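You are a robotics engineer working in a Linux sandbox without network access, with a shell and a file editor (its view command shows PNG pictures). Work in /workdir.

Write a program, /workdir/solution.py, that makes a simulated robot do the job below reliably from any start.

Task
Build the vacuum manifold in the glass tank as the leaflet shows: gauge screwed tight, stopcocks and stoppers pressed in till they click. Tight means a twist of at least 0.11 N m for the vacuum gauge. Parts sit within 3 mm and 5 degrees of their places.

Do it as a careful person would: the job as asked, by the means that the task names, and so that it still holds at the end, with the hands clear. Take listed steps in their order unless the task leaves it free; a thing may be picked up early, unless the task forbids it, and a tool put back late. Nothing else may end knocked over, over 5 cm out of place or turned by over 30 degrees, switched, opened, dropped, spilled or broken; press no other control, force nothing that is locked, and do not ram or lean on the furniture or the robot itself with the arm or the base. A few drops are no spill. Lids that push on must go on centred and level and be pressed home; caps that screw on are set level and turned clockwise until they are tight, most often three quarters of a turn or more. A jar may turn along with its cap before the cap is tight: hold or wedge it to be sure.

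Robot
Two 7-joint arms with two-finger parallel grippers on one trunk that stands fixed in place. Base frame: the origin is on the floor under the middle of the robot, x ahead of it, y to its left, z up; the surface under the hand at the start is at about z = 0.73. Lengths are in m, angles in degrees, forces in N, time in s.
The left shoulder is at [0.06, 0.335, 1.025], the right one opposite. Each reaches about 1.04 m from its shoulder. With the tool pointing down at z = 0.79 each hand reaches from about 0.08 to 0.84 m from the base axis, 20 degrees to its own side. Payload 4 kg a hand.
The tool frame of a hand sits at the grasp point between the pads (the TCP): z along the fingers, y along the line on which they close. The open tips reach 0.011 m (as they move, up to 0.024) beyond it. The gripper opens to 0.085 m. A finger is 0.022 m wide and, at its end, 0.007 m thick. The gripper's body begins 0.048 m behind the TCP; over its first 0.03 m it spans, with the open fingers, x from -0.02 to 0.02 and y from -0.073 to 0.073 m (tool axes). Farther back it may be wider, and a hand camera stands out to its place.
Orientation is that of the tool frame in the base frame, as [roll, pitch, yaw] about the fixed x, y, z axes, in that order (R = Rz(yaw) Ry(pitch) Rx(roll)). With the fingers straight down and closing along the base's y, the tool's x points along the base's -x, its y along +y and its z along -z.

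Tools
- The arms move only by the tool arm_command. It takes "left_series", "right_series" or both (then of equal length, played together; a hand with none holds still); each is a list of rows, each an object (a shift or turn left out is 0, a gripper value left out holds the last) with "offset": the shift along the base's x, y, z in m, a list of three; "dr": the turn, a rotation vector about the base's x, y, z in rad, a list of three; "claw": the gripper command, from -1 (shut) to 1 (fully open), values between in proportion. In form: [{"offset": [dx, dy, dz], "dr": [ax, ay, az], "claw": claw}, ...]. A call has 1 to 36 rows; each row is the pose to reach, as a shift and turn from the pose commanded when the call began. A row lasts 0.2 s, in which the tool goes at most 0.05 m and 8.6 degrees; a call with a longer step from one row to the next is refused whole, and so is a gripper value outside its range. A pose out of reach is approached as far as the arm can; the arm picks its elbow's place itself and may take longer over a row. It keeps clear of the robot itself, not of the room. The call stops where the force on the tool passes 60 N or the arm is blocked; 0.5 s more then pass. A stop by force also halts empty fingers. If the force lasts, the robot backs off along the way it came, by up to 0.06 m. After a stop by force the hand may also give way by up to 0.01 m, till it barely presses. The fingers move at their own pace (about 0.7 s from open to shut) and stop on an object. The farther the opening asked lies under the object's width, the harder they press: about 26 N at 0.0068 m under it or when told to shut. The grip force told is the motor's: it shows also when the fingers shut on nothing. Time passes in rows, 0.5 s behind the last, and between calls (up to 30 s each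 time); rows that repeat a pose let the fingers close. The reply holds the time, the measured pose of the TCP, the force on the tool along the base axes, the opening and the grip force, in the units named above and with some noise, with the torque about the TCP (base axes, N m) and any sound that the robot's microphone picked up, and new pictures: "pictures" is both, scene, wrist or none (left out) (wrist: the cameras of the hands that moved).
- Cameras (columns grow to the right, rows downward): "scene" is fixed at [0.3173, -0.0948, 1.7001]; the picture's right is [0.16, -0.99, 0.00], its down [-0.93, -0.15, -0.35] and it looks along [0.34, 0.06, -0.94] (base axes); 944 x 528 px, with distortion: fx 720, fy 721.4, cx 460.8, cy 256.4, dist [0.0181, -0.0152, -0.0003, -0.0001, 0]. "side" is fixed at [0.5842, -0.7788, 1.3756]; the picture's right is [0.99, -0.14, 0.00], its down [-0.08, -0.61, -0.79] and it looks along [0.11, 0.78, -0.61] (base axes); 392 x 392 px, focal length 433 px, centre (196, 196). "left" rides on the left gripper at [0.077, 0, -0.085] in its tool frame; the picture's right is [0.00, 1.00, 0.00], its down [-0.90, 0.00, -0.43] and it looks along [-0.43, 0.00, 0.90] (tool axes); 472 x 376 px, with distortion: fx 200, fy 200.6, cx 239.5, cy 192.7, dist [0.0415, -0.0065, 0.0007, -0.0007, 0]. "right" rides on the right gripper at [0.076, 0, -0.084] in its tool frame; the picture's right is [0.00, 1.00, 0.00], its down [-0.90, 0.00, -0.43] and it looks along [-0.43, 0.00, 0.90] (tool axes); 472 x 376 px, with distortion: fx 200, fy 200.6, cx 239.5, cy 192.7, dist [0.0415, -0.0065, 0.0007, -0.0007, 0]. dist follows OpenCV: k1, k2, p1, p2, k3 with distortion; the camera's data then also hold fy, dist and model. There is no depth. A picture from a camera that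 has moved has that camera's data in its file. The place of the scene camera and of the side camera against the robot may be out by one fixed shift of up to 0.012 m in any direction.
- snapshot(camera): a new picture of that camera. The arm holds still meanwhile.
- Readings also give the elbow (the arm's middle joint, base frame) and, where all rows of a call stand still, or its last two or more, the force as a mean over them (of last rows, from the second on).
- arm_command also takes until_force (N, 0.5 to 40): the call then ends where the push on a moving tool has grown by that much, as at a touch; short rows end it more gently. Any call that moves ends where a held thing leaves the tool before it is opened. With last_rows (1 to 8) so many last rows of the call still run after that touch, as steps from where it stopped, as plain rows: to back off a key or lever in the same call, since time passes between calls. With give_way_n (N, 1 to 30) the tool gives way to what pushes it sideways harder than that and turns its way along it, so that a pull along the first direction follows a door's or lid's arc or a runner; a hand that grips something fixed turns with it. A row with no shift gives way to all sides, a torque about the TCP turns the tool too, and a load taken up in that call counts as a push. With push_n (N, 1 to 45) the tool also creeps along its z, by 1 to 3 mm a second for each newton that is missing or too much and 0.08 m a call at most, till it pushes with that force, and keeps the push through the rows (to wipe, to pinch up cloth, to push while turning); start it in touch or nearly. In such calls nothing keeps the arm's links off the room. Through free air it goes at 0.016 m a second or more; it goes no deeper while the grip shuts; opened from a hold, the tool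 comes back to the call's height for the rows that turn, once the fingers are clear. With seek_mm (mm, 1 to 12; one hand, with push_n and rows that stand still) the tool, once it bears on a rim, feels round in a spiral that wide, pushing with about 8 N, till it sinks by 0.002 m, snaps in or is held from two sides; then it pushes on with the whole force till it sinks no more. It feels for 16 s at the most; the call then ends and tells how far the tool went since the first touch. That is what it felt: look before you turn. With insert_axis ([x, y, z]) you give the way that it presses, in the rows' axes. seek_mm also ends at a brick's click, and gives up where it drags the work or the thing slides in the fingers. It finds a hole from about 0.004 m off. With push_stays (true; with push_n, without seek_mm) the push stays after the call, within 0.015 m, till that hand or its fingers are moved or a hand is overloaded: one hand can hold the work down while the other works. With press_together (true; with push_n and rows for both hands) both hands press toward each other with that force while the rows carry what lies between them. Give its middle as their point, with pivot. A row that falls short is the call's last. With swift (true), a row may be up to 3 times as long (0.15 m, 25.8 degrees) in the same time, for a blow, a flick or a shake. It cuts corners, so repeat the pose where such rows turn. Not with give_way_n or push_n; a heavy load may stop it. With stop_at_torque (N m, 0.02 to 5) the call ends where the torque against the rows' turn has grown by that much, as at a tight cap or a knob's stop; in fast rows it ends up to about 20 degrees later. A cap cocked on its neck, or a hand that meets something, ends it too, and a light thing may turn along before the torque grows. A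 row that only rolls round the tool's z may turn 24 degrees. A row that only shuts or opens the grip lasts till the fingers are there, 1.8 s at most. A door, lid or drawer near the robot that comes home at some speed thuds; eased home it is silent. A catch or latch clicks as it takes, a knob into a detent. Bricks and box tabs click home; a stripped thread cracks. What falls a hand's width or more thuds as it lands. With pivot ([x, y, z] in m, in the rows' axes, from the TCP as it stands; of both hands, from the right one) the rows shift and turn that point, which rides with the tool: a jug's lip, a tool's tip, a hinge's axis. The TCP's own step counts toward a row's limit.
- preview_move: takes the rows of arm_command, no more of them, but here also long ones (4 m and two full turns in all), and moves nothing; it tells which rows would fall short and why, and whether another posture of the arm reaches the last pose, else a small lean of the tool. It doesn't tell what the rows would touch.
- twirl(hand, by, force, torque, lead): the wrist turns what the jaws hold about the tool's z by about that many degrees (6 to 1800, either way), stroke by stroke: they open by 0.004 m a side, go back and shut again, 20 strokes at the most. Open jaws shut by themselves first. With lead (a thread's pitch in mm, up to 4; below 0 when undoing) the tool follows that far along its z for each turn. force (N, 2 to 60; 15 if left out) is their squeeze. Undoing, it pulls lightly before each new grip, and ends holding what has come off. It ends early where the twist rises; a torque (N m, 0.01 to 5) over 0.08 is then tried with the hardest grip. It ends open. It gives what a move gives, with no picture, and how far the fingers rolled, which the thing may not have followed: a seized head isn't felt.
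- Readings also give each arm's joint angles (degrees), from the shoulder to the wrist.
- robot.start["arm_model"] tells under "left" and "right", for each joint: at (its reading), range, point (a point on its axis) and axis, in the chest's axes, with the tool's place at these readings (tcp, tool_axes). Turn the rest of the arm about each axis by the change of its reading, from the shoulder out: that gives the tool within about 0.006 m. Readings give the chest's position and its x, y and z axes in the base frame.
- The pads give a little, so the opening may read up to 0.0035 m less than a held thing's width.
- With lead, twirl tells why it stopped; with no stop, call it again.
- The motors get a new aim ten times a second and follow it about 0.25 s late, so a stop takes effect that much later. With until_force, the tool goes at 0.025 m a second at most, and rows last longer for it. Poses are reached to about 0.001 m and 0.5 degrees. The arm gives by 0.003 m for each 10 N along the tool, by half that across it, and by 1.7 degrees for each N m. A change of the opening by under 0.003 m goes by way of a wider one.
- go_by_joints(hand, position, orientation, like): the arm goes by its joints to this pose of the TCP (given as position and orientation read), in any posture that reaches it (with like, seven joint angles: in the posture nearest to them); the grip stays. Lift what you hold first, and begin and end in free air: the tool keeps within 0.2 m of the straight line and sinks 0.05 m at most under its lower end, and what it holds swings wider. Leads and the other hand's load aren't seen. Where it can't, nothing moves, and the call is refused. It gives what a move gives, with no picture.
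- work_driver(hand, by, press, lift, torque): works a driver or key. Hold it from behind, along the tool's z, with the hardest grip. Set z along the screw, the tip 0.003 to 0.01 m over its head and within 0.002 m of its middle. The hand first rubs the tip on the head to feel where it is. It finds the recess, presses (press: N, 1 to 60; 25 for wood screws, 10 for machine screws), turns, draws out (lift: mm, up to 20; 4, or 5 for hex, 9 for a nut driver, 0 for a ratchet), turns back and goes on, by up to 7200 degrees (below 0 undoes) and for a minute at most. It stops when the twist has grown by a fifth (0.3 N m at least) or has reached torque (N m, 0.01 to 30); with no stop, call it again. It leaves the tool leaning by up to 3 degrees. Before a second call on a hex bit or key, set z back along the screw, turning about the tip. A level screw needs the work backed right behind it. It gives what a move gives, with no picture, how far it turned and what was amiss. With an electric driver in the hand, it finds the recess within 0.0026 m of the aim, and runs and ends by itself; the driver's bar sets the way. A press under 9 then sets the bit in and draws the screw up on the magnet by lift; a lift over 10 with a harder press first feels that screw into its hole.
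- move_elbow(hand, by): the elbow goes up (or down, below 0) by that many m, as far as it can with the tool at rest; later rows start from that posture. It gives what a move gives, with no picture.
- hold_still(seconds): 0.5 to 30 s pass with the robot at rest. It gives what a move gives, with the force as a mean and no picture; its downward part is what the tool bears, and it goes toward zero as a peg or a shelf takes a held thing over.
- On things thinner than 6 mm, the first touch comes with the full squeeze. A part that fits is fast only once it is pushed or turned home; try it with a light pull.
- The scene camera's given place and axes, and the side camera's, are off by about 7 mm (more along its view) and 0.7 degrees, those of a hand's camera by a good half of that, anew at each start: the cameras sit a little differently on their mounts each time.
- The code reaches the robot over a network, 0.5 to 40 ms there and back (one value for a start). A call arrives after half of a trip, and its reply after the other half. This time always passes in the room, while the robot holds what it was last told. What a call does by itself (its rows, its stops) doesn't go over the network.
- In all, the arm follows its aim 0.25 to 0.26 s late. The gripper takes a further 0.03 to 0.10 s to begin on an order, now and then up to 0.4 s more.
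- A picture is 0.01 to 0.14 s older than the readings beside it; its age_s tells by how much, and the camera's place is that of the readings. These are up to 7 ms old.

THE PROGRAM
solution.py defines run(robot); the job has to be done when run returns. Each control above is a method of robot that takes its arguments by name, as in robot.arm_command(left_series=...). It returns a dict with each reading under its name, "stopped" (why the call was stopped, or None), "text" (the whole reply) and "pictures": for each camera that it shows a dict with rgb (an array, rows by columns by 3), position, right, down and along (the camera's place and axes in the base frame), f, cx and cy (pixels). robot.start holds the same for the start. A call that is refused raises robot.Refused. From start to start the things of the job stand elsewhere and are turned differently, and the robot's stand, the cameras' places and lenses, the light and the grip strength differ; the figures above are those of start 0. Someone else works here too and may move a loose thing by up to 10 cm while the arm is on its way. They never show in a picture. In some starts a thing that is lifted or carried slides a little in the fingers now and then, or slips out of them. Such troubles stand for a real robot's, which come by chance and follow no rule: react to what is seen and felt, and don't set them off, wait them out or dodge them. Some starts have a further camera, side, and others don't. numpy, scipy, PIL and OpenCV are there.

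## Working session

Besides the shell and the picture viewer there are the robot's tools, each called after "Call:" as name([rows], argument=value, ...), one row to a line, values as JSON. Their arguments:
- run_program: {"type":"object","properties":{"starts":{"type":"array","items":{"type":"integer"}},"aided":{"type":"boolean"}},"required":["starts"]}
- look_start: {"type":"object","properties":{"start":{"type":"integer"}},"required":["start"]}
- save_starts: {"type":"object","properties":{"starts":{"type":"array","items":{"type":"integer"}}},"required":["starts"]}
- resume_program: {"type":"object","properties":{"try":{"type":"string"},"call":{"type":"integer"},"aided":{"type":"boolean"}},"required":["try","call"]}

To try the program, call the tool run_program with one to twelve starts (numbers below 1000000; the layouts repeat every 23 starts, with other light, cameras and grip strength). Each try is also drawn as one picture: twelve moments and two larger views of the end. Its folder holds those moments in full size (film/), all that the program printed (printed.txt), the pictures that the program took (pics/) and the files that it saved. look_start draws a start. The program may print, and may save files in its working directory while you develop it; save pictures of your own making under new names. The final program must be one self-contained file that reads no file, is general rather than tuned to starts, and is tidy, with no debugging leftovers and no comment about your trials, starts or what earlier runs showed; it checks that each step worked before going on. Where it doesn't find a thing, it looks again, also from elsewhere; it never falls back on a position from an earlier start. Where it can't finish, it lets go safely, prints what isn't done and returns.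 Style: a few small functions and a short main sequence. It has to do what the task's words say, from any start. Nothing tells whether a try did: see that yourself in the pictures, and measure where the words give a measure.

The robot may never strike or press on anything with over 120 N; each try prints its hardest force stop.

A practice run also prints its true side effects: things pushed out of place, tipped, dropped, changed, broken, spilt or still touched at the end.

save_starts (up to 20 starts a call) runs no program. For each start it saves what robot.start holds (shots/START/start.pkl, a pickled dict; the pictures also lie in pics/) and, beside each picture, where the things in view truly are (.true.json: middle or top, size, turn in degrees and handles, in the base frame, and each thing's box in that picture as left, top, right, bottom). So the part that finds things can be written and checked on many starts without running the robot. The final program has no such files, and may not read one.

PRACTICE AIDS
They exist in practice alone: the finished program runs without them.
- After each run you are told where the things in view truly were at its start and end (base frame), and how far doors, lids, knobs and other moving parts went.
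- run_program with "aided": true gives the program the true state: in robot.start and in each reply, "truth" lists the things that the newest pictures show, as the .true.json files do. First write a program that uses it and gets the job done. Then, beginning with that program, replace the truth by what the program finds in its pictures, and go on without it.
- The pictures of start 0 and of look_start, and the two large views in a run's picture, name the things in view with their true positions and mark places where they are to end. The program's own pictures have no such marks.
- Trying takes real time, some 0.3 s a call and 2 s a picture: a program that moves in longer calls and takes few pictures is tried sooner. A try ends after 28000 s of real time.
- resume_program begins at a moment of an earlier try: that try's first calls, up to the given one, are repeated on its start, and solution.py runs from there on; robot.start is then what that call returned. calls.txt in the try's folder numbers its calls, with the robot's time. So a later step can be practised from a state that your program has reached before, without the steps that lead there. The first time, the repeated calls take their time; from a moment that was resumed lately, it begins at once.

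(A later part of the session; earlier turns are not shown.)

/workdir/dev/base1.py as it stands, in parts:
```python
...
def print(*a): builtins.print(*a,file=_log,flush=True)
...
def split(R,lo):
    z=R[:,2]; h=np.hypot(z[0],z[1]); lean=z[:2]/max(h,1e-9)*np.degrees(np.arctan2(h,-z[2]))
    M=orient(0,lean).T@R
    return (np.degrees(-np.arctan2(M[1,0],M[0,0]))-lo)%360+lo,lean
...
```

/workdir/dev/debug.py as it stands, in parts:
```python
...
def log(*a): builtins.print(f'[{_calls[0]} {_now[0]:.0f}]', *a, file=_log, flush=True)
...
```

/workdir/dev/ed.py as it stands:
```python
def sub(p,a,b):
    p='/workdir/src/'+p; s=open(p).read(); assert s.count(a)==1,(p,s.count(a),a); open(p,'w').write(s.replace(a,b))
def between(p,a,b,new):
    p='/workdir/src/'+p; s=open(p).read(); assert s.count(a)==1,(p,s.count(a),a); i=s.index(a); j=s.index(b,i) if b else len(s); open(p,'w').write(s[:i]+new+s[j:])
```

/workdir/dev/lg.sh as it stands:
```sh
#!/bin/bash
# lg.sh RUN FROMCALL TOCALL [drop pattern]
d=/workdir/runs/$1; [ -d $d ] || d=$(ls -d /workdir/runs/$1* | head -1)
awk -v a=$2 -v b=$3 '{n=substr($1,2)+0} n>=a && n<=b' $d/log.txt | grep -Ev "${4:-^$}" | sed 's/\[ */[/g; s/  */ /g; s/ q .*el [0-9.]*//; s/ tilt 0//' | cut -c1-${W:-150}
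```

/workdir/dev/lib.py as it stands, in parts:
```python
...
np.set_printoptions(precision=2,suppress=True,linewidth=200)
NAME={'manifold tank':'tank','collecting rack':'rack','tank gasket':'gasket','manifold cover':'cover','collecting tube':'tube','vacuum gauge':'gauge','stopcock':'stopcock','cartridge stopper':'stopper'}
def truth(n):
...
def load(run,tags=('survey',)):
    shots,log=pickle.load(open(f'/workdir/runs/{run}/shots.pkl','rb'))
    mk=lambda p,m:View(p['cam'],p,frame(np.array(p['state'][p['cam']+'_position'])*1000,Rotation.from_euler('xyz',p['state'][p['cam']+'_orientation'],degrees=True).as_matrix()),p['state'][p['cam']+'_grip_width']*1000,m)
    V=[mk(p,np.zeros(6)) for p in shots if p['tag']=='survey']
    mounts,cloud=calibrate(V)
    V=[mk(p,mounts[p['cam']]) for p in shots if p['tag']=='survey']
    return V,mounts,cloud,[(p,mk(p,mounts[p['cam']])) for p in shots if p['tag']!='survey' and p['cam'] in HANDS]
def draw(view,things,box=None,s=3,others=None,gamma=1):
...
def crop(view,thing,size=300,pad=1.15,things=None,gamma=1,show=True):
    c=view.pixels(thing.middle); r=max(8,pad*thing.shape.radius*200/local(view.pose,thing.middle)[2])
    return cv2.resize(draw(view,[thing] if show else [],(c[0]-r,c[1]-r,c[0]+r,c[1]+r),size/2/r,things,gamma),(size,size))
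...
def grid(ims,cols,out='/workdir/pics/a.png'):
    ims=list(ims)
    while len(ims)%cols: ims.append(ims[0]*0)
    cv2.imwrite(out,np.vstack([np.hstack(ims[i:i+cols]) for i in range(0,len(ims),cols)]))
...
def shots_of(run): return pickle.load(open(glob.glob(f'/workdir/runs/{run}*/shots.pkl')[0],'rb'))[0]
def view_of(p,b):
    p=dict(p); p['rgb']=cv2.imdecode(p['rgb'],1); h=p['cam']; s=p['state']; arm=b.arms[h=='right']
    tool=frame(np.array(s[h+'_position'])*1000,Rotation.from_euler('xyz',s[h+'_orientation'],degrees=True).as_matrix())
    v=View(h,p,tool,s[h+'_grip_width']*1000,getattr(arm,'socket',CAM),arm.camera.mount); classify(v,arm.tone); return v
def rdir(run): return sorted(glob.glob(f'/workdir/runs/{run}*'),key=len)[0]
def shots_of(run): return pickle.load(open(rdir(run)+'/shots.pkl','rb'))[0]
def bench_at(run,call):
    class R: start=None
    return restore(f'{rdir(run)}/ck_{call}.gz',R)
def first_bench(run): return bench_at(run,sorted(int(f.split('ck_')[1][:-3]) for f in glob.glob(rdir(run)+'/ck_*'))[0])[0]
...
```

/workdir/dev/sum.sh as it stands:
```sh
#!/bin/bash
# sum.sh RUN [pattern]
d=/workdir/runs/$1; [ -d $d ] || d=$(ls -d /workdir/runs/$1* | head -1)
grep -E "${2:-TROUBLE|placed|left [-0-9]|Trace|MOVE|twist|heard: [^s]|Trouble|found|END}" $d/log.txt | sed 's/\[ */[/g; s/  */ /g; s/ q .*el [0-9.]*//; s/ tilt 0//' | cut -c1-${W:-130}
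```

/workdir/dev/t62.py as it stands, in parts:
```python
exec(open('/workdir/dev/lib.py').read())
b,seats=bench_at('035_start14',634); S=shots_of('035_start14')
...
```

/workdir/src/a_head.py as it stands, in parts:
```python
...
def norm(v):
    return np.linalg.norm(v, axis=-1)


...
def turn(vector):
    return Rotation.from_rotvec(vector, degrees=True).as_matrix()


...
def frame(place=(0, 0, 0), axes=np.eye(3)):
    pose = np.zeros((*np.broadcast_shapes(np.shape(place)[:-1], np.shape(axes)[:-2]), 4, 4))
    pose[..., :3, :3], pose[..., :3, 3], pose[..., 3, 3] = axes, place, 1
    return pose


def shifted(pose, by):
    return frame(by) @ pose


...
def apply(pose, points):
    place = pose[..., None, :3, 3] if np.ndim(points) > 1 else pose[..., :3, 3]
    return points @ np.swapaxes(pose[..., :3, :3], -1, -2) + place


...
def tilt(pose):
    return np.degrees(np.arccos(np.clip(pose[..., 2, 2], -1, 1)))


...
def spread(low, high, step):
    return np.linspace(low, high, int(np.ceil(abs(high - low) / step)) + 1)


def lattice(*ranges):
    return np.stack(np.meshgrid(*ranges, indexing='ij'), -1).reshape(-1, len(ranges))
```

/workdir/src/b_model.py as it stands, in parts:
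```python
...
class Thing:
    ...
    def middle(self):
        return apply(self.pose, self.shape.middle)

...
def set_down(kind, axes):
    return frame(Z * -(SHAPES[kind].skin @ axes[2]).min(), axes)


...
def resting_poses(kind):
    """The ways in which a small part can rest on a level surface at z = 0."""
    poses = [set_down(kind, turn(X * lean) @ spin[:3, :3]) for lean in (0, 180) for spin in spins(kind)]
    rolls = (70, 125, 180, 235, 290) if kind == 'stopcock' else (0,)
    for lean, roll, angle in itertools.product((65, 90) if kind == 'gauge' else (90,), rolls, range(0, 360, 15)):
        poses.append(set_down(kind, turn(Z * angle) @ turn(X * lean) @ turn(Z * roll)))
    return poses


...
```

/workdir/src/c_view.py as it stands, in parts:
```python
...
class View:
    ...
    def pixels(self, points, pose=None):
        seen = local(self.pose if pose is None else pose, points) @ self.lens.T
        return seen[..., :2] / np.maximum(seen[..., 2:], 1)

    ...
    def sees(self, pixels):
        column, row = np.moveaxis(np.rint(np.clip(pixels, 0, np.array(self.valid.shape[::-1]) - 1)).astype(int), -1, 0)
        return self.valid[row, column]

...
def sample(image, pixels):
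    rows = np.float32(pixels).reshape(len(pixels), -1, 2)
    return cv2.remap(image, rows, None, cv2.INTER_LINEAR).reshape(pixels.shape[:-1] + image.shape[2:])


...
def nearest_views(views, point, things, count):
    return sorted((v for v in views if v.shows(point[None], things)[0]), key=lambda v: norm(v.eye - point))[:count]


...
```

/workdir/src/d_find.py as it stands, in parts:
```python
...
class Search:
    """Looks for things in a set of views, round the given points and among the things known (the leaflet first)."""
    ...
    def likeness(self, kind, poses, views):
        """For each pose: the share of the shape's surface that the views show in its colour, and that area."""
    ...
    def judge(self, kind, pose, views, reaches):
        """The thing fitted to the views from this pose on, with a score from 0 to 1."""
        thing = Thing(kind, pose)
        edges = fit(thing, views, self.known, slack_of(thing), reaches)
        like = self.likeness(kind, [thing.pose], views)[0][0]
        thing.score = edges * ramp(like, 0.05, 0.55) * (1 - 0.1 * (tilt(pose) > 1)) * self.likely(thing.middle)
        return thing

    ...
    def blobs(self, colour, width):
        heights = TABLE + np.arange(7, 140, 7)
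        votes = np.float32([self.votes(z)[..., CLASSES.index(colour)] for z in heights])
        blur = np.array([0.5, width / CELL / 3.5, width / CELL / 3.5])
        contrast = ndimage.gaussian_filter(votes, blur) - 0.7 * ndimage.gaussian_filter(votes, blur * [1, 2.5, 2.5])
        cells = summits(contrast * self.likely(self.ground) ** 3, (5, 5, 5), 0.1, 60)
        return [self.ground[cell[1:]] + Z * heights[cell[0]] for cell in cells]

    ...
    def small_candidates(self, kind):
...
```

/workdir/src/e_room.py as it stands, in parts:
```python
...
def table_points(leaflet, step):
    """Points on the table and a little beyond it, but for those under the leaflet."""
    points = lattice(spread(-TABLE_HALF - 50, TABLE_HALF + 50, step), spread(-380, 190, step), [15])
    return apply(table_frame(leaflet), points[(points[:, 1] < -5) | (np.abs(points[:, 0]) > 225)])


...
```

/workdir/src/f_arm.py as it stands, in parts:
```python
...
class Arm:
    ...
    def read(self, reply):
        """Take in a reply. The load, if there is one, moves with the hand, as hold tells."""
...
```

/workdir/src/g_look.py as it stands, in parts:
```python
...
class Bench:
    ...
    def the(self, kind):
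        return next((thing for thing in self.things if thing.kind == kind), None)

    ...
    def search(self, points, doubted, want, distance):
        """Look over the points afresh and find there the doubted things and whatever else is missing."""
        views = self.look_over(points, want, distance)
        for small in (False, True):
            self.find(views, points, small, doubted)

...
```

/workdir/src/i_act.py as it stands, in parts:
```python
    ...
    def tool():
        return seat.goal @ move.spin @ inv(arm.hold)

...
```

```bash
cd /workdir; bash dev/lg.sh 038_start19 55 102 | grep snap | tr '\n' ' '; echo; bash dev/lg.sh 038_start19 535 660 | grep snap | awk '{print $4}' | tr '\n' ' '; cat > dev/t63.py <<'E'
exec(open('/workdir/dev/lib.py').read())
run='038_start19'; b=first_bench(run); S=shots_of(run)
print([t for t in S[25]['state']['truth'] if t['name']=='stopcock'])
t=Thing('stopcock',frame((710,118,740))@frame(-Z*16.5))
ims=[]
c=[(norm(np.array(p['position'])*1000-t.middle),i) for i,p in enumerate(S)]
for d,i in sorted(c):
    v=view_of(S[i],b)
    if v.sees(v.pixels(t.middle[None]))[0] and (len(ims)<10 and S[i]['call']<152 or 10<=len(ims)<20 and S[i]['call']>152):
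        im=crop(v,t,300,2,show=False); cv2.putText(im,f"{i} c{S[i]['call']} {d:.0f}",(5,20),0,0.6,(0,255,255),1); ims.append(im)
    if len(ims)>=10: break
for d,i in sorted(c):
    if len(ims)>=15: break
    if S[i]['call']>152:
        v=view_of(S[i],b)
        if v.sees(v.pixels(t.middle[None]))[0] and v.eye[0]>700:
            im=crop(v,t,300,2,show=False); cv2.putText(im,f"{i} c{S[i]['call']} {d:.0f}",(5,20),0,0.6,(0,255,255),1); ims.append(im)
grid(ims,5)
E
python3 dev/t63.py
```

```text
[55 79] snap 19 left [58 111] snap 20 left [61 114] snap 21 left [64 117] snap 22 left [68 156] snap 23 right [70 157] snap 24 right [78 172] snap 25 right [80 176] snap 26 right [88 186] snap 27 right [91 196] snap 28 right [94 199] snap 29 right [98 208] snap 30 left [101 210] snap 31 left 
115 116 117 118 119 120 121 122 123 124 125 126 127 128 129 130 131 132 133 134 135 136 137 138 139 140 141 142 143 144 145 146 147 148 149 150 151 152 [{'name': 'stopcock', 'centre': [0.641, -0.146, 0.855], 'size': [0.015, 0.02, 0.033], 'yaw': 30.0, 'tilt': 0, 'foot_top_z': [0.838, 0.872]}, {'name': 'stopcock', 'centre': [0.71, 0.118, 0.74], 'size': [0.015, 0.02, 0.033], 'yaw': -76.0, 'tilt': 88, 'foot_top_z': [0.73, 0.751]}]
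```

View /workdir/pics/a.png

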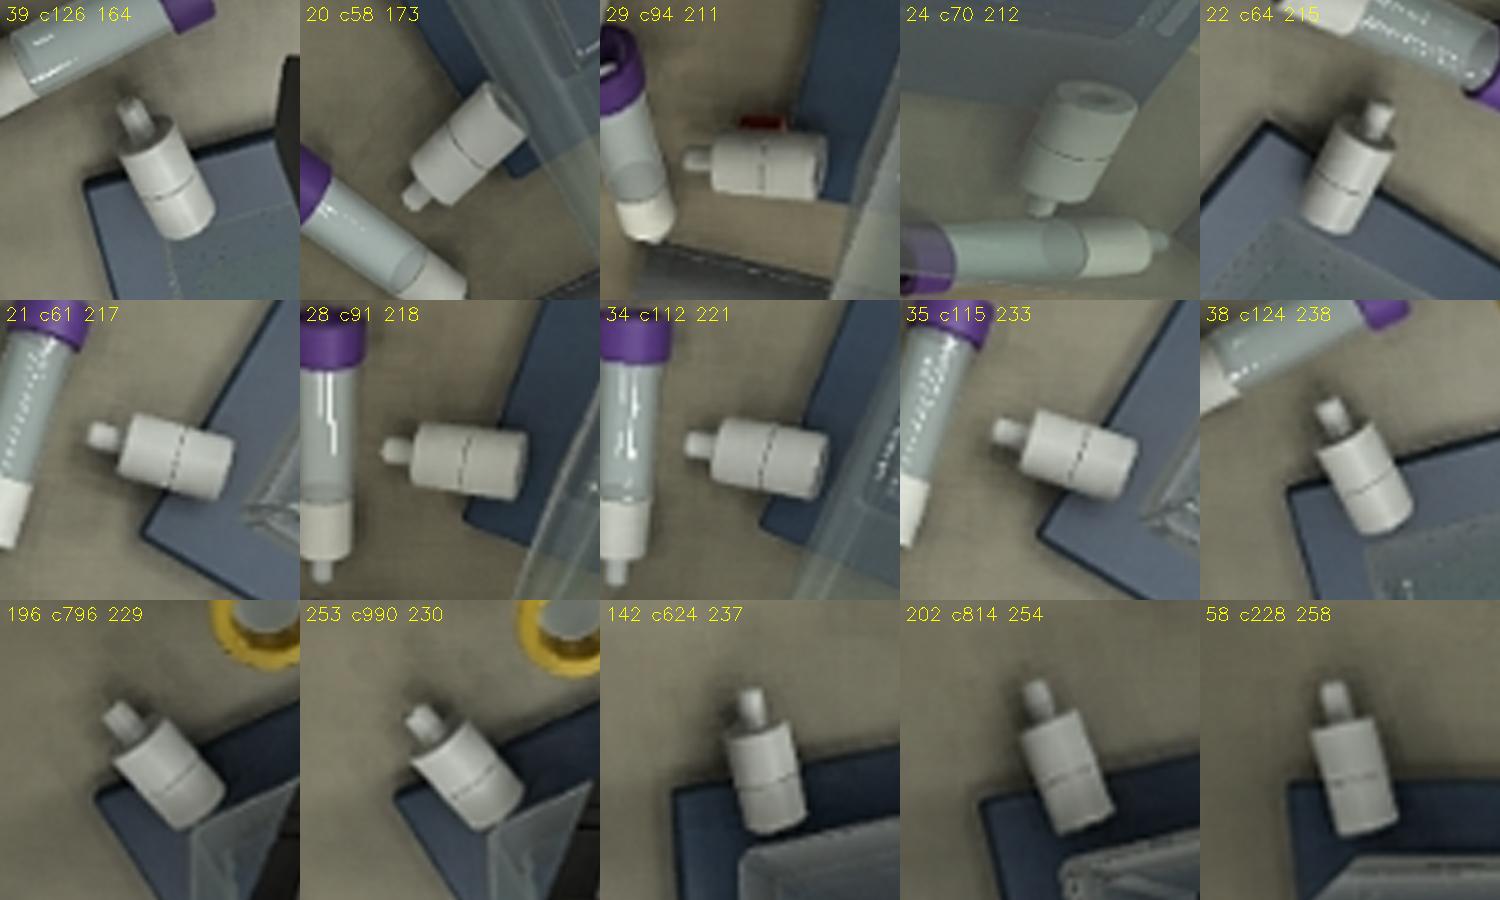

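```bash
cd /workdir; cat > dev/t64.py <<'E'
exec(open('/workdir/dev/lib.py').read())
run='038_start19'; S=shots_of(run)
import re
cks=sorted(int(f.split('ck_')[1][:-3]) for f in glob.glob(rdir(run)+'/ck_*')); print(cks)
T=np.array([709.5,118,742])
for ck,idx,pts in ((cks[0],range(28,32),None),(534,range(115,119),None),(534,range(119,153),'all')):
    b,seats=bench_at(run,ck); V=[view_of(S[i],b) for i in idx]
    known=[t for t in b.things if not(t.kind=='stopcock' and t.score<0.5)]
    if ck==cks[0]:
        pu=b.the('purple'); known.remove(pu)
    P=table_points(b.things[0],30) if pts else np.array([741,133,750])+lattice(spread(-110,110,20),spread(-110,110,20),[0])
    s=Search(V,P,known)
    bl=s.blobs('white',13); print('blobs near',[(i,x) for i,x in enumerate(bl) if norm(x-T)<30],len(bl))
    C=list(s.small_candidates('stopcock'))
    print('near',[(t.middle.round(),round(tilt(t.pose)),round(t.score,2),round(s.likeness('stopcock',[t.pose],V)[0][0],2)) for t in C if norm(t.middle-T)<30])
    print('other',[(t.middle.round(),round(tilt(t.pose)),round(t.score,2)) for t in sorted(C,key=lambda t:-t.score) if norm(t.middle-T)>=30][:8])
    v=nearest_views(V,T,known,6); print([ (int(norm(x.eye-T)), sample(x.classes,x.pixels(T[None]+Z*5))[0][:3]) for x in v])
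E
python3 dev/t64.py
```

```text
[151, 169, 191, 213, 237, 258, 367, 385, 408, 473, 493, 514, 534, 658, 796, 861, 864, 993]
blobs near [(2, array([703., 116., 744.]))] 60
near [(array([701., 113., 738.]), 92, np.float64(0.28), np.float64(0.64)), (array([700., 119., 738.]), 94, np.float64(0.3), np.float64(0.55)), (array([711., 115., 737.]), 92, np.float64(0.22), np.float64(0.4)), (array([701., 111., 738.]), 94, np.float64(0.31), np.float64(0.64)), (array([702., 119., 738.]), 87, np.float64(0.34), np.float64(0.59)), (array([700., 117., 738.]), 94, np.float64(0.26), np.float64(0.62)), (array([709., 123., 739.]), 90, np.float64(0.27), np.float64(0.4))]
other [(array([ 667., -174.,  753.]), 0, np.float64(0.51)), (array([741., 137., 738.]), 85, np.float64(0.45)), (array([741., 137., 737.]), 85, np.float64(0.43)), (array([ 638., -217.,  753.]), 0, np.float64(0.42)), (array([ 674., -145.,  753.]), 0, np.float64(0.41)), (array([749.,  91., 746.]), 0, np.float64(0.4)), (array([ 673., -217.,  753.]), 0, np.float64(0.39)), (array([740., 137., 737.]), 96, np.float64(0.38))]
[(210, array([  0, 255,  15], dtype=uint8)), (216, array([  0, 255, 214], dtype=uint8)), (251, array([  0, 255,   0], dtype=uint8)), (274, array([  0, 255,   0], dtype=uint8))]
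blobs near [] 3
near []
other []
[]
blobs near [(2, array([709.1 , 119.06, 751.  ]))] 60
near []
other [(array([437., 128., 737.]), 92, np.float64(0.28)), (array([440., 131., 736.]), 91, np.float64(0.21)), (array([441., 134., 737.]), 89, np.float64(0.18)), (array([ 467., -360.,  738.]), 89, np.float64(0.15)), (array([1005., -312.,  746.]), 0, np.float64(0.12)), (array([ 639., -213.,  753.]), 83, np.float64(0.12)), (array([ 635., -210.,  753.]), 87, np.float64(0.11)), (array([ 639., -203.,  752.]), 101, np.float64(0.11))]
[(214, array([  0, 255, 116], dtype=uint8)), (232, array([  0, 255,  45], dtype=uint8)), (264, array([  0, 169, 255], dtype=uint8)), (292, array([  0,  27, 255], dtype=uint8)), (293, array([  0, 224, 255], dtype=uint8)), (297, array([  0, 255,   0], dtype=uint8))]
```

```bash
cd /workdir; cat > /tmp/p.py <<'E'
import sys; sys.path.insert(0,'/workdir/dev')
from ed import *
sub('b_model.py',"rolls = (70, 125, 180, 235, 290) if","rolls = (0, 70, 125, 180, 235, 290) if")
E
python3 /tmp/p.py; python3 dev/t64.py 2>&1 | sed 's/np.float64//g; s/array//g'; cat > dev/t65.py <<'E'
exec(open('/workdir/dev/lib.py').read())
run='038_start19'; S=shots_of(run)
T=np.array([709.5,118,742])
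for ck,idx in ((151,range(28,32)),(534,range(119,153))):
    b,seats=bench_at(run,ck); V=[view_of(S[i],b) for i in idx]
    known=[t for t in b.things if not(t.kind=='stopcock' and t.score<0.5)]
    s=Search(V,T+lattice((-50,50),(-50,50),[0]),known); v=nearest_views(V,T,known,6)
    print([x.eye.round() for x in v])
    out=[]
    for ang in range(0,360,15):
      for roll in (0,40,-40):
        p=set_down('stopcock',turn(Z*ang)@turn(X*90)@turn(Z*roll)); p=shifted(p,(T-apply(p,Z*16.5))*[1,1,0]+Z*730)
        lk=s.likeness('stopcock',[p],v); t=s.judge('stopcock',p,v,(3,2,1.5)); out.append((round(t.score,2),ang,roll,t.middle.round(1),round(tilt(t.pose)),round(lk[0][0],2),round(lk[1][0])))
    for o in sorted(out,key=lambda o:-o[0])[:5]: print(o)
E
python3 dev/t65.py | sed 's/np.float64//g; s/array//g'
```

```text
[151, 169, 191, 213, 237, 258, 367, 385, 408, 473, 493, 514, 534, 658, 796, 861, 864, 993]
blobs near [(2, ([703., 116., 744.]))] 60
near [(([739., 118., 743.]), 93, (0.27), (0.71)), (([710., 118., 743.]), 88, (0.73), (0.67)), (([710., 118., 743.]), 88, (0.73), (0.76)), (([701., 116., 743.]), 91, (0.64), (0.71)), (([703., 116., 744.]), 84, (0.41), (0.72)), (([703., 107., 743.]), 98, (0.32), (0.55)), (([707., 109., 743.]), 98, (0.25), (0.43)), (([712., 114., 742.]), 92, (0.29), (0.54)), (([708., 109., 742.]), 93, (0.22), (0.53))]
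other [(([ 667., -174.,  753.]), 0, (0.51)), (([ 638., -217.,  753.]), 0, (0.42)), (([ 674., -145.,  753.]), 0, (0.41)), (([749.,  91., 746.]), 0, (0.4)), (([737., 140., 743.]), 92, (0.39)), (([ 673., -217.,  753.]), 0, (0.39)), (([595., 215., 743.]), 88, (0.36)), (([615., -11., 750.]), 0, (0.35))]
[(210, ([  0, 255,  15], dtype=uint8)), (216, ([  0, 255, 214], dtype=uint8)), (251, ([  0, 255,   0], dtype=uint8)), (274, ([  0, 255,   0], dtype=uint8))]
blobs near [] 3
near []
other []
[]
blobs near [(2, ([709.1 , 119.06, 751.  ]))] 60
near []
other [(([437., 128., 742.]), 102, (0.44)), (([438., 127., 742.]), 93, (0.32)), (([439., 131., 742.]), 92, (0.3)), (([443., 135., 742.]), 86, (0.26)), (([434., 126., 742.]), 88, (0.25)), (([433., 124., 741.]), 84, (0.24)), (([ 467., -360.,  738.]), 89, (0.15)), (([1005., -312.,  746.]), 0, (0.12))]
[(214, ([  0, 255, 116], dtype=uint8)), (232, ([  0, 255,  45], dtype=uint8)), (264, ([  0, 169, 255], dtype=uint8)), (292, ([  0,  27, 255], dtype=uint8)), (293, ([  0, 224, 255], dtype=uint8)), (297, ([  0, 255,   0], dtype=uint8))]
[([702., -43., 877.]), ([690.,  37., 942.]), ([757., 250., 950.]), ([790., 339., 884.])]
((0.73), 270, 0, ([709.8, 118.1, 743.2]), 88, (0.68), 249)
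((0.73), 285, 0, ([709.8, 118.1, 743.2]), 88, (0.68), 252)
((0.67), 270, -40, ([709.7, 118.1, 743. ]), 88, (0.47), 302)
((0.67), 285, 40, ([709.7, 118.1, 743.1]), 87, (0.55), 243)
((0.67), 285, -40, ([709.7, 118.1, 743. ]), 88, (0.51), 295)
[([699., 146., 955.]), ([763., 226., 941.]), ([708.,  28., 990.]), ([692., -21., 999.]), ([ 581.,  164., 1002.]), ([788., 305., 959.])]
((0.5), 270, 0, ([709.4, 117.3, 743.2]), 88, (0.34), 346)
((0.5), 285, 0, ([709.4, 117.3, 743.2]), 88, (0.35), 330)
((0.44), 285, 40, ([709.4, 117.2, 743. ]), 88, (0.29), 363)
((0.42), 270, 40, ([709.4, 117.3, 743. ]), 88, (0.27), 360)
((0.35), 270, -40, ([709.4, 117.3, 743.1]), 88, (0.22), 472)
```

```bash
cd /workdir; W=190 bash dev/lg.sh 038_start20 565 625 'preview' | head -64
```

```text
[565 931] MOVE stopcock [949.6 -82.5 746.5] 0 right 16.4 lean 55 open 36.5 36.5 to seat
[566 937] r arm 15 p [946.8 -89.8 846.8] w 37.3 F [0.2, 0.2, 0.0] Mz -0.01
[567 937] snap 93 right
[567 937] seen * stopcock 0.75 was 0.79 [0.5 0.2 0. ] 0.0 T[-0.4 -0.3 -0.5] dyaw -0.0
[568 938] r arm 4 p [941.2 -89.3 802.8] w 37.3 F [-0.6, -0.3, -0.1] Mz -0.01
[569 938] snap 94 right
[569 938] seen * stopcock 0.78 was 0.79 [-0.3 0.2 0. ] -0.4 T[-0. -0.6 -0.5] dyaw 0.4
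[570 940] r arm 3 p [941.7 -87.1 787. ] w 37.3 F [0.1, -0.2, 0.0] Mz 0.01
[571 941] r arm 2 p [942.8 -87.9 788. ] w 37.3 F [-0.8, 0.5, 0.2] Mz -0.01
[572 942] r arm 5 until_force=4 p [944.3 -89. 774.9] w 37.3 F [0.2, -0.4, 0.3] Mz 0.02
[573 943] r arm 2 p [942.3 -89.2 774.5] w 37.3 F [-0.1, 0.1, 0.3] Mz -0.04
[574 944] r arm 2 p [943.5 -86.9 774.8] w 37.3 F [-0.1, 0.4, 0.0] Mz 0.0
[575 945] r arm 2 p [942.5 -88.2 774.7] w 37.3 F [0.4, 0.1, 0.3] Mz -0.01
[576 946] r arm 1 p [942.6 -88.3 774.9] w 14.0 F [1.1, -0.3, 0.4] Mz 0.01
[577 947] r arm 3 p [942.7 -88.3 794.1] w 14.0 F [0.5, 0.5, 0.8] Mz -0.03
[578 951] r arm 13 p [697.9 -57.6 933.4] w 14.0 F [-0.3, 0.7, 0.2] Mz -0.01
[579 951] snap 95 right
[579 951] hold stopcock 0.09 slid 0.56 11.6 TAKEN change [-4. -0. 10.3] [-2.4 10.1 1.4] was T[-2.1 1.4 0. ] dyaw -9.4 is T[-4.9 2.8 9.6] tilt 0 dyaw -6.4
[579 951] seen * cover nan was 0.76 [0. 0. 0.] 0.0 T[0.4 0. 0. ] dyaw 0.5
[580 953] r arm 5 until_force=7 p [702.6 -62.7 904.9] w 14.0 F [-0.6, -0.7, 0.2] Mz -0.02
[580 953] aim stopcock [707.8 -64.1 835. ] 2
[581 954] r arm 2 until_force=7 p [702.5 -62.7 902.6] w 14.0 F [0.1, 0.5, -0.1] Mz -0.01
[582 955] r arm 2 p [704.1 -62.3 903.9] w 14.0 F [0.1, -0.1, 0.3] Mz 0.03
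[583 956] r arm 2 p [701.5 -61.5 901.9] w 14.0 F [-0.6, 0.0, 0.4] Mz -0.03
[584 957] r arm 2 p [702.5 -62.2 903.2] w 14.0 F [0.0, 0.5, 0.0] Mz -0.01
[585 959] r arm 9 until_force=2.5 p [702.5 -60.7 896.6] w 14.0 F [0.5, 0.0, 0.0] Mz 0.01
[585 959] dab 0 [-0.6 0.8 -3.4] [-0.1 0. -0.1]
[586 961] r arm 8 until_force=2.5 p [703. -61. 889.7] w 14.0 F [-0.5, -0.3, 1.9] Mz 0.03
[587 963] r arm 6 push_n=4 give_way_n=1 p [703.1 -60.9 889.5] w 14.0 F [-0.8, -0.5, 3.8] Mz 0.01
[588 964] r arm 6 push_n=7 give_way_n=1 p [703.2 -61. 889.4] w 14.0 F [0.1, -1.0, 6.9] Mz 0.01
[589 966] r arm 6 push_n=12 give_way_n=1 p [703.9 -60.7 889. ] w 14.0 F [-0.3, -0.4, 11.5] Mz -0.01
[589 966] left -2.0 off [1.6 1.1] 2
[590 968] r arm 1 p [703.7 -60.7 889.4] w 36.7 F [0.0, -0.4, 0.8] Mz -0.04 heard: thud
[591 970] r arm 5 p [703.6 -62.6 924.6] w 36.7 F [0.2, 0.3, -0.7] Mz 0.03
[592 970] snap 96 right
[594 972] r arm 8 p [651.9 -76.3 929.7] w 36.7 F [-1.2, -0.4, 0.0] Mz -0.01
[595 972] snap 97 right
[597 974] r arm 6 p [680. -108.1 927.2] w 36.7 F [-0.2, -0.4, -1.4] Mz 0.0
[598 974] snap 98 right
[600 976] r arm 9 p [665. -27.4 918.9] w 36.7 F [-0.3, -0.4, -0.4] Mz 0.01
[601 976] snap 99 right
[601 976] placed stopcock 0.07 False [2.7 5.2 0. ] [0. 0. 10.4] T?
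[603 979] r arm 9 p [696.5 -144.1 865.3] w 36.7 F [0.5, -0.2, 0.0] Mz 0.01
[604 979] snap 100 right
[606 982] r arm 10 p [685.7 -108. 890.1] w 36.7 F [0.0, 0.8, -0.1] Mz -0.01
[607 982] snap 101 right
[609 985] r arm 9 p [654.4 -93.1 878.3] w 36.7 F [-1.0, -0.2, 0.0] Mz -0.02
[610 985] snap 102 right
[612 987] r arm 7 p [638. -9.7 918.7] w 36.7 F [0.5, 0.2, -0.1] Mz 0.01
[613 987] snap 103 right
[615 990] r arm 13 p [650.2 -110.7 864.1] w 36.7 F [0.7, 0.0, -0.3] Mz 0.02
[616 990] snap 104 right
[618 994] r arm 15 p [387.6 -570.7 1003.2] w 36.7 F [-0.1, -0.4, 0.2] Mz -0.02
[619 998] l arm 16 p [671.7 60.2 887.6] w 36.4 F [-0.3, -0.2, -0.3] Mz 0.02
[620 998] snap 105 left
[621 1006] l arm 17 p [387.2 569.5 1010.2] w 36.4 F [0.8, 0.0, -0.5] Mz 0.0
[623 1010] r arm 17 p [709.3 -56.4 912.9] w 36.7 F [0.9, 0.0, -0.3] Mz 0.0
[624 1010] snap 106 right
[624 1010] seen * stopcock 0.16 was 0.79 [2.3 5.4 0. ] 1.5 T?
[624 1010] TROUBLE the tank was not where it had been
```

```bash
cd /workdir; W=170 bash dev/sum.sh 038_start20 'found stopper|MOVE stopper|MOVE tube|TROUBLE' | head -50;  W=170 bash dev/lg.sh 038_start20 828 888 'preview|snap' | head -40
```

```text
[61 94] found stopper [795.7 -34.2 739.3] 0 0.83 None T?
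[61 94] found stopper [479.1 73. 739.3] 0 0.83 None T[-0.1 -0. -0.3]
[61 94] found stopper [607.2 -243.8 739.3] 0 0.82 None T?
[61 94] found stopper [793.7 -224.6 737.5] 79 0.45 None T?
[73 140] found stopper [793.8 -221.5 738.8] 88 0.58 [1.1 16.7 2.7] T?
[73 140] TROUBLE there is no way to move the stopper aside
[82 153] found stopper [796.3 -34.2 739.3] 0 0.81 [0.5 -0.1 0. ] T?
[82 153] TROUBLE there is no way to move the stopper aside
[91 165] found stopper [796.3 -34.3 739.3] 0 0.77 [-0. -0.1 0. ] T?
[91 165] TROUBLE there is no way to move the stopper aside
[113 236] MOVE tube [457.1 182.6 771. ] 0 left 9.1 lean 0 open 38 21 to seat
[136 268] MOVE tube [533.3 106. 771. ] 0 right 11.3 lean 8 open 38 21 to seat
[157 304] MOVE tube [482.5 156.8 771. ] 0 left 2.8 lean 0 open 38 38 to seat
[183 340] MOVE tube [507.9 131.3 771. ] 0 right 3.9 lean 0 open 38 38 to seat
[187 347] TROUBLE the tube stands a little otherwise than planned for
[188 347] MOVE tube [501.6 131.9 771. ] 0 right 3.9 lean 0 open 38 38 to seat
[235 410] TROUBLE the tube did not go in
[288 474] TROUBLE the tube did not go in
[624 1010] TROUBLE the tank was not where it had been
[778 1215] MOVE stopper [479. 73.1 739.3] 0 left 1.8 lean 0 open 39.8 39.8 to seat
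[807 1260] MOVE stopper [607.2 -243.9 739.3] 0 right 4.6 lean 8 open 39.8 39.8 to seat
[828 1284] MOVE stopper [793.8 -221.5 738.8] 88 right 23.2 lean 90 open 28.8 39.8 to (None, array([481.6, -21.4, 738.8]), 90)
[860 1346] found stopper [488.9 -28.3 738.9] 89 0.7 [-1.1 -1. 0. ] T?
[861 1346] MOVE stopper [488.9 -28.3 738.9] 89 right 16.1 lean 35 open 39.8 39.8 to seat
[887 1385] TROUBLE there is no way to take the stopper to its place
[904 1411] found stopper [796.1 -34.3 739.3] 0 0.76 [-0.2 0. 0. ] T?
[904 1411] TROUBLE there is no way to take the stopper to its place
[921 1441] found stopper [796.4 -34.4 739.3] 0 0.75 [0.3 -0.1 0. ] T?
[921 1441] TROUBLE there is no way to take the stopper to its place
[938 1471] found stopper [796.2 -34.2 739.3] 0 0.77 [-0.2 0.2 0. ] T?
[938 1471] TROUBLE there is no way to take the stopper to its place
[955 1502] found stopper [796.4 -34.2 739.3] 0 0.76 [0.2 -0. 0. ] T?
[955 1502] TROUBLE there is no way to take the stopper to its place
[972 1533] found stopper [796.3 -34.1 739.3] 0 0.75 [-0.1 0.1 0. ] T?
[972 1533] TROUBLE there is no way to take the stopper to its place
[828 1284] MOVE stopper [793.8 -221.5 738.8] 88 right 23.2 lean 90 open 28.8 39.8 to (None, array([481.6, -21.4, 738.8]), 90)
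[829 1300] r arm 15 p [784.5 -224.9 855.7] w 28.8 F [-0.7, 0.9, -0.4] Mz -0.01
[830 1300] seen * stopper 0.84 was 0.58 [0.1 0. 0.4] -1.1 T?
[831 1301] r arm 5 p [784. -222.4 791. ] w 28.8 F [0.6, -0.6, 0.1] Mz -0.01
[832 1301] seen * stopper 0.74 was 0.58 [0.1 0.2 -0.3] 0.5 T?
[833 1303] r arm 3 p [784. -223.2 779.9] w 28.8 F [0.3, 1.0, 0.0] Mz 0.02
[834 1304] r arm 6 until_force=4 p [784.3 -223.1 759.6] w 28.8 F [-0.7, 0.5, 0.4] Mz 0.0
[835 1305] r arm 1 p [784.5 -223. 760.1] w 17.8 F [-0.7, 0.8, -0.5] Mz 0.03
[836 1306] r arm 3 p [784.8 -221.3 780. ] w 17.8 F [0.2, 0.3, -0.7] Mz 0.02
[837 1310] r arm 15 p [490.4 -34.9 970.1] w 17.8 F [-0.2, -0.4, 0.7] Mz 0.02
[838 1310] hold stopper 0.47 slid 0.63 2.3 change [-0.1 0. -0.1] [0. 0.1 -0. ] was T? is T?
[839 1318] r arm 11 until_force=7 p [493.5 -33.8 791.7] w 17.8 F [0.4, -0.2, -0.9] Mz 0.01
[840 1318] hold stopper 0.54 change [-0.1 0. -0.1] [-0. 0.1 0. ] was T? is T?
[841 1320] r arm 3 until_force=7 p [494.2 -33.5 765.2] w 17.8 F [0.7, -0.9, 0.3] Mz -0.03
[841 1320] aim stopper [481.6 -21.4 738.8] 3
[842 1321] r arm 2 p [494.6 -33.4 763.4] w 17.8 F [-0.6, 0.0, 0.0] Mz 0.05
[843 1322] r arm 2 p [493.1 -33.5 763.4] w 17.8 F [0.1, -0.3, -0.4] Mz -0.01
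[844 1323] r arm 2 p [494.7 -34.3 763.4] w 17.8 F [-0.1, 0.1, 0.3] Mz -0.02
[845 1324] r arm 5 until_force=2.5 p [495.7 -32.8 760.7] w 17.8 F [-0.2, -0.4, 0.4] Mz 0.01 stopped in row 5 (right hand): the force on the tool changed
[845 1324] left -0.0 off [2. 0.9] 3
[846 1325] r arm 1 p [495.7 -32.8 760.7] w 40.0 F [0.0, 0.3, -0.2] Mz 0.01
[847 1327] r arm 5 p [495.6 -34.1 805.8] w 40.0 F [-0.6, -0.7, 0.0] Mz 0.01
[849 1328] r arm 6 p [488.8 -25.1 855. ] w 40.0 F [0.0, 0.1, -0.2] Mz 0.03
[852 1331] r arm 8 p [515.4 -85.5 857.3] w 39.7 F [0.6, -0.1, -0.3] Mz 0.01
[855 1337] r arm 29 p [520.1 -67.1 862.2] w 39.7 F [0.1, 0.8, 0.5] Mz 0.01
[858 1342] r arm 19 p [489. -30.6 865.1] w 39.9 F [-1.1, 0.8, 0.1] Mz 0.0
[859 1346] r arm 18 p [460.7 1.4 856.8] w 39.9 F [-0.8, -0.9, 0.1] Mz -0.02
[860 1346] found stopper [488.9 -28.3 738.9] 89 0.7 [-1.1 -1. 0. ] T?
[861 1346] MOVE stopper [488.9 -28.3 738.9] 89 right 16.1 lean 35 open 39.8 39.8 to seat
[862 1355] r arm 14 p [502.6 -42.6 962.4] w 39.7 F [-0.4, 0.1, 0.2] Mz -0.01
[863 1355] seen * stopper 0.76 was 0.7 [0.2 -0.5 0.3] -0.7 T?
[864 1358] r arm 11 p [501.3 -43.6 784.7] w 40.1 F [0.4, -0.3, -0.2] Mz -0.01
[865 1358] seen * stopper 0.74 was 0.7 [-0.3 0.5 -1.1] 0.6 T?
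[866 1359] r arm 3 p [501. -39.4 774.6] w 39.6 F [-0.2, 0.7, -0.4] Mz 0.01
[867 1360] r arm 2 p [501.3 -41.9 773.8] w 40.1 F [0.0, -0.2, -0.3] Mz 0.01
[868 1361] r arm 2 p [500.6 -40.5 774.9] w 40.1 F [0.1, -0.7, -0.1] Mz 0.0
[869 1362] r arm 6 until_force=4 p [500.8 -42.3 756.5] w 39.8 F [-0.1, 0.7, -0.4] Mz -0.03
[870 1363] r arm 2 p [500.4 -40.2 757.7] w 39.8 F [-0.1, -0.4, -0.4] Mz -0.04
[871 1364] r arm 2 p [500.2 -40.1 757.7] w 39.8 F [0.5, 0.8, -0.2] Mz 0.01
[872 1365] r arm 2 p [500.8 -41.8 757.4] w 39.8 F [-0.7, 0.5, 0.2] Mz -0.04
```

```bash
cd /workdir; cat > dev/t66.py <<'E'
exec(open('/workdir/dev/lib.py').read())
run='038_start20'; S=shots_of(run); b,seats=bench_at(run,564)
ims=[]
for i in (94,95,96,97):
    v=view_of(S[i],b); p=S[i]
    T=[Thing(k,v.tool@h) for k,h in p['held']] 
    ims.append(draw(v,T,(120,110,360,290),3.1))
    print(i,[t for t in p['state']['truth'] if t['name']=='stopcock'])
grid(ims,2)
E
python3 dev/t66.py; python3 -c "
import glob;print(sorted(glob.glob('/workdir/runs/038_start20/ck*')))" | tr ',' '\n' | sed 's/.*ck_//' | tr '\n' ' '
```

```text
94 [{'name': 'stopcock', 'centre': [0.951, -0.085, 0.746], 'size': [0.015, 0.02, 0.033], 'yaw': 28.0, 'tilt': 0, 'foot_top_z': [0.73, 0.763]}, {'name': 'stopcock', 'centre': [0.627, 0.014, 0.852], 'size': [0.015, 0.02, 0.033], 'yaw': -45.0, 'tilt': 0, 'foot_top_z': [0.835, 0.868]}]
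95 [{'name': 'stopcock', 'centre': [0.702, -0.063, 0.905], 'size': [0.015, 0.02, 0.033], 'yaw': -55.0, 'tilt': 0, 'foot_top_z': [0.888, 0.922]}, {'name': 'stopcock', 'centre': [0.627, 0.014, 0.852], 'size': [0.015, 0.02, 0.033], 'yaw': -45.0, 'tilt': 0, 'foot_top_z': [0.835, 0.868]}]
96 [{'name': 'stopcock', 'centre': [0.856, -0.146, 0.752], 'size': [0.015, 0.02, 0.033], 'yaw': -107.0, 'tilt': 90, 'foot_top_z': [0.741, 0.764]}, {'name': 'stopcock', 'centre': [0.627, 0.014, 0.852], 'size': [0.015, 0.02, 0.033], 'yaw': -45.0, 'tilt': 0, 'foot_top_z': [0.835, 0.868]}]
97 [{'name': 'stopcock', 'centre': [0.856, -0.146, 0.752], 'size': [0.015, 0.02, 0.033], 'yaw': -107.0, 'tilt': 90, 'foot_top_z': [0.741, 0.764]}, {'name': 'stopcock', 'centre': [0.627, 0.014, 0.852], 'size': [0.015, 0.02, 0.033], 'yaw': -45.0, 'tilt': 0, 'foot_top_z': [0.835, 0.868]}]
110.gz' 133.gz' 155.gz' 181.gz' 187.gz' 327.gz' 347.gz' 366.gz' 431.gz' 465.gz' 491.gz' 564.gz' 642.gz' 674.gz' 698.gz' 722.gz' 777.gz' 804.gz' 827.gz' 887.gz' 904.gz' 91.gz' 921.gz' 938.gz' 955.gz' 972.gz'] 
```

View /workdir/pics/a.png

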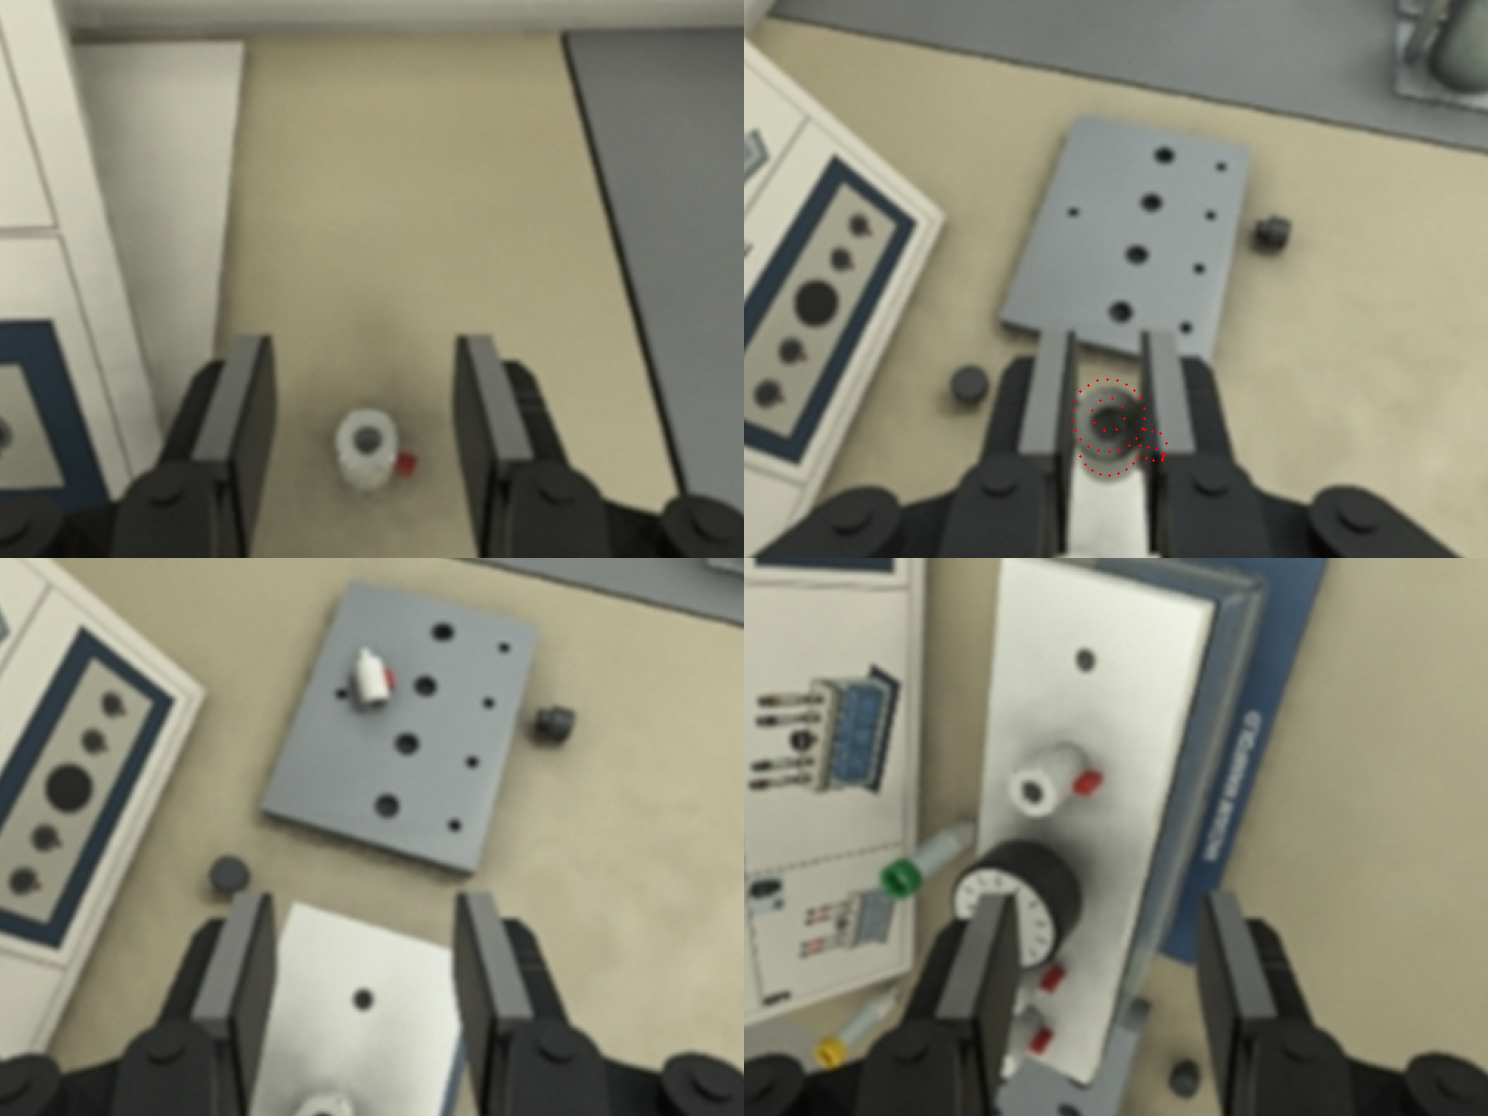

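```bash
cd /workdir; grep -H "TAKEN" runs/03[3-8]*/log.txt | sed 's/runs.//; s/.log.txt//; s/\[ */[/g; s/  */ /g' | cut -c1-215; echo; python3 - <<'E'
import re,glob,collections
C=collections.Counter()
for f in sorted(glob.glob('runs/03[3-8]*/log.txt')):
    L=open(f).read().split('\n'); kind=None
    for l in L:
        if ' MOVE ' in l: final='to seat' in l
        m=re.search(r'aim (\w+) .*\] (-?\d+)$',l)
        if m: kind,c0=m.group(1),int(m.group(2))
        m=re.search(r' left (-?[0-9.]+) off .*\] (-?\d+)$',l)
        if m and kind in('stopcock','stopper') and final:
            ok=int(m.group(2))>c0; C[kind,ok]+=1
            if not ok: print(f,kind,l)
print(C)
E
```

```text
033_start12:[109 228] hold rack 0.14 slid 0.67 6.2 TAKEN change [-1.8 -0.1 5.6] [0. -0.9 0.2] was T[-0.5 -0.1 -4.4] tilt 0 dyaw -0.8 is T[0.6 -0.3 1.2] tilt 0 dyaw -0.6
033_start12:[552 895] hold stopper 0.23 slid 0.61 3.8 TAKEN change [-2.8 0. 1.4] [0. -10.2 -0. ] was T? is T?
033_start12:[599 954] hold stopper 0.31 slid 0.62 3.2 TAKEN change [-2.5 0. 0.8] [-0. -10.1 0. ] was T[0.1 0.8 -0.1] tilt 1 is T[0. -0.1 0.8] tilt 1
033_start12:[646 1020] hold stopper 0.29 slid 0.57 5.3 TAKEN change [-4.4 -0. 0.9] [-0. -17.1 0. ] was T? is T?
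033_start12:[770 1150] hold stopper 0.43 slid 0.71 1.7 TAKEN change [-1.5 -0. 0.2] [-0. -5.1 0. ] was T? is T?
033_start12:[864 1274] hold stopper 0.5 slid 0.72 1.7 TAKEN change [-1.6 0. -0.3] [0. -5.1 -0. ] was T? is T?
033_start12:[919 1345] hold stopper 0.43 slid 0.75 1.6 TAKEN change [-1.5 -0. -0.2] [0. -5.1 -0. ] was T? is T?
033_start12:[978 1424] hold stopper 0.44 slid 0.74 2.0 TAKEN change [-1.9 0. -0.2] [0. -5.1 0. ] was T? is T?
033_start3:[653 990] hold stopper 0.42 slid 0.67 1.7 TAKEN change [-1.4 0. 0.4] [-0. -5.1 -0. ] was T[-0.5 0.2 0.5] tilt 0 is T[-0. -0. 0.9] tilt 0
033_start3:[726 1077] hold stopper 0.38 slid 0.7 1.7 TAKEN change [-1.5 -0. -0.5] [0. -5.2 0. ] was T? is T?
033_start8:[77 146] hold stopper 0.4 slid 0.63 4.5 TAKEN change [-3.3 -0. -1.9] [0. -16.8 0. ] was T? is T?
033_start9:[594 885] hold stopper 0.39 slid 0.6 3.1 TAKEN change [-2.7 0. 0.4] [-0. -10.1 0. ] was T? is T?
033_start9:[679 988] hold stopper 0.33 slid 0.54 2.4 TAKEN change [-2.1 -0. 0.2] [-0. -10.1 0. ] was T? is T?
033_start9:[703 1029] hold stopper 0.34 slid 0.66 1.7 TAKEN change [-0.4 -0. -1.7] [-0. -0.1 -0. ] was T? is T?
034_start1:[185 314] hold tube 0.39 slid 0.66 1.4 TAKEN change [-0.2 -0. -1.4] [-0. -0.1 0. ] was T[-0.7 -0.4 1.1] tilt 0 is T[-0.6 -0.4 -0.3] tilt 0
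035_start14:[699 1156] hold stopper 0.16 slid 0.65 3.5 TAKEN change [-2.4 0. -1.9] [0. -5.1 0. ] was T? is T?
038_start20:[579 951] hold stopcock 0.09 slid 0.56 11.6 TAKEN change [-4. -0. 10.3] [-2.4 10.1 1.4] was T[-2.1 1.4 0. ] tilt 0 dyaw -9.4 is T[-4.9 2.8 9.6] tilt 0 dyaw -6.4

runs/033_start12/log.txt stopper [560 906]    left -1.2 off [ 1.1 -0.9] 4
runs/033_start12/log.txt stopper [606 966]    left 0.2 off [-0.   1.4] 5
runs/033_start12/log.txt stopper [684 1057]    left 4.1 off [-7.8  2.1] 0
runs/033_start12/log.txt stopper [720 1092]    left 1.7 off [-6.9  3.2] -1
runs/033_start12/log.txt stopper [787 1173]    left -0.9 off [-0.3 -0.1] 7
runs/033_start12/log.txt stopper [837 1237]    left 0.1 off [1.  0.6] 7
runs/033_start12/log.txt stopper [885 1301]    left -0.2 off [-0.5 -0.1] 8
runs/033_start12/log.txt stopper [932 1364]    left 0.0 off [ 0.7 -0.6] 8
runs/033_start12/log.txt stopper [982 1429]    left 0.0 off [-0.2 -0.5] 8
runs/033_start3/log.txt stopper [732 1086]    left 0.4 off [-0.7  0.3] 1
runs/033_start9/log.txt stopper [601 897]    left 0.6 off [ 0.1 -0.6] 3
runs/035_start18/log.txt stopper [691 1084]    left -0.0 off [0.5 0.3] 3
runs/038_start20/log.txt stopcock [589 966]    left -2.0 off [1.6 1.1] 2
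Counter({('stopcock', True): 70, ('stopper', True): 60, ('stopper', False): 12, ('stopcock', False): 1})
```

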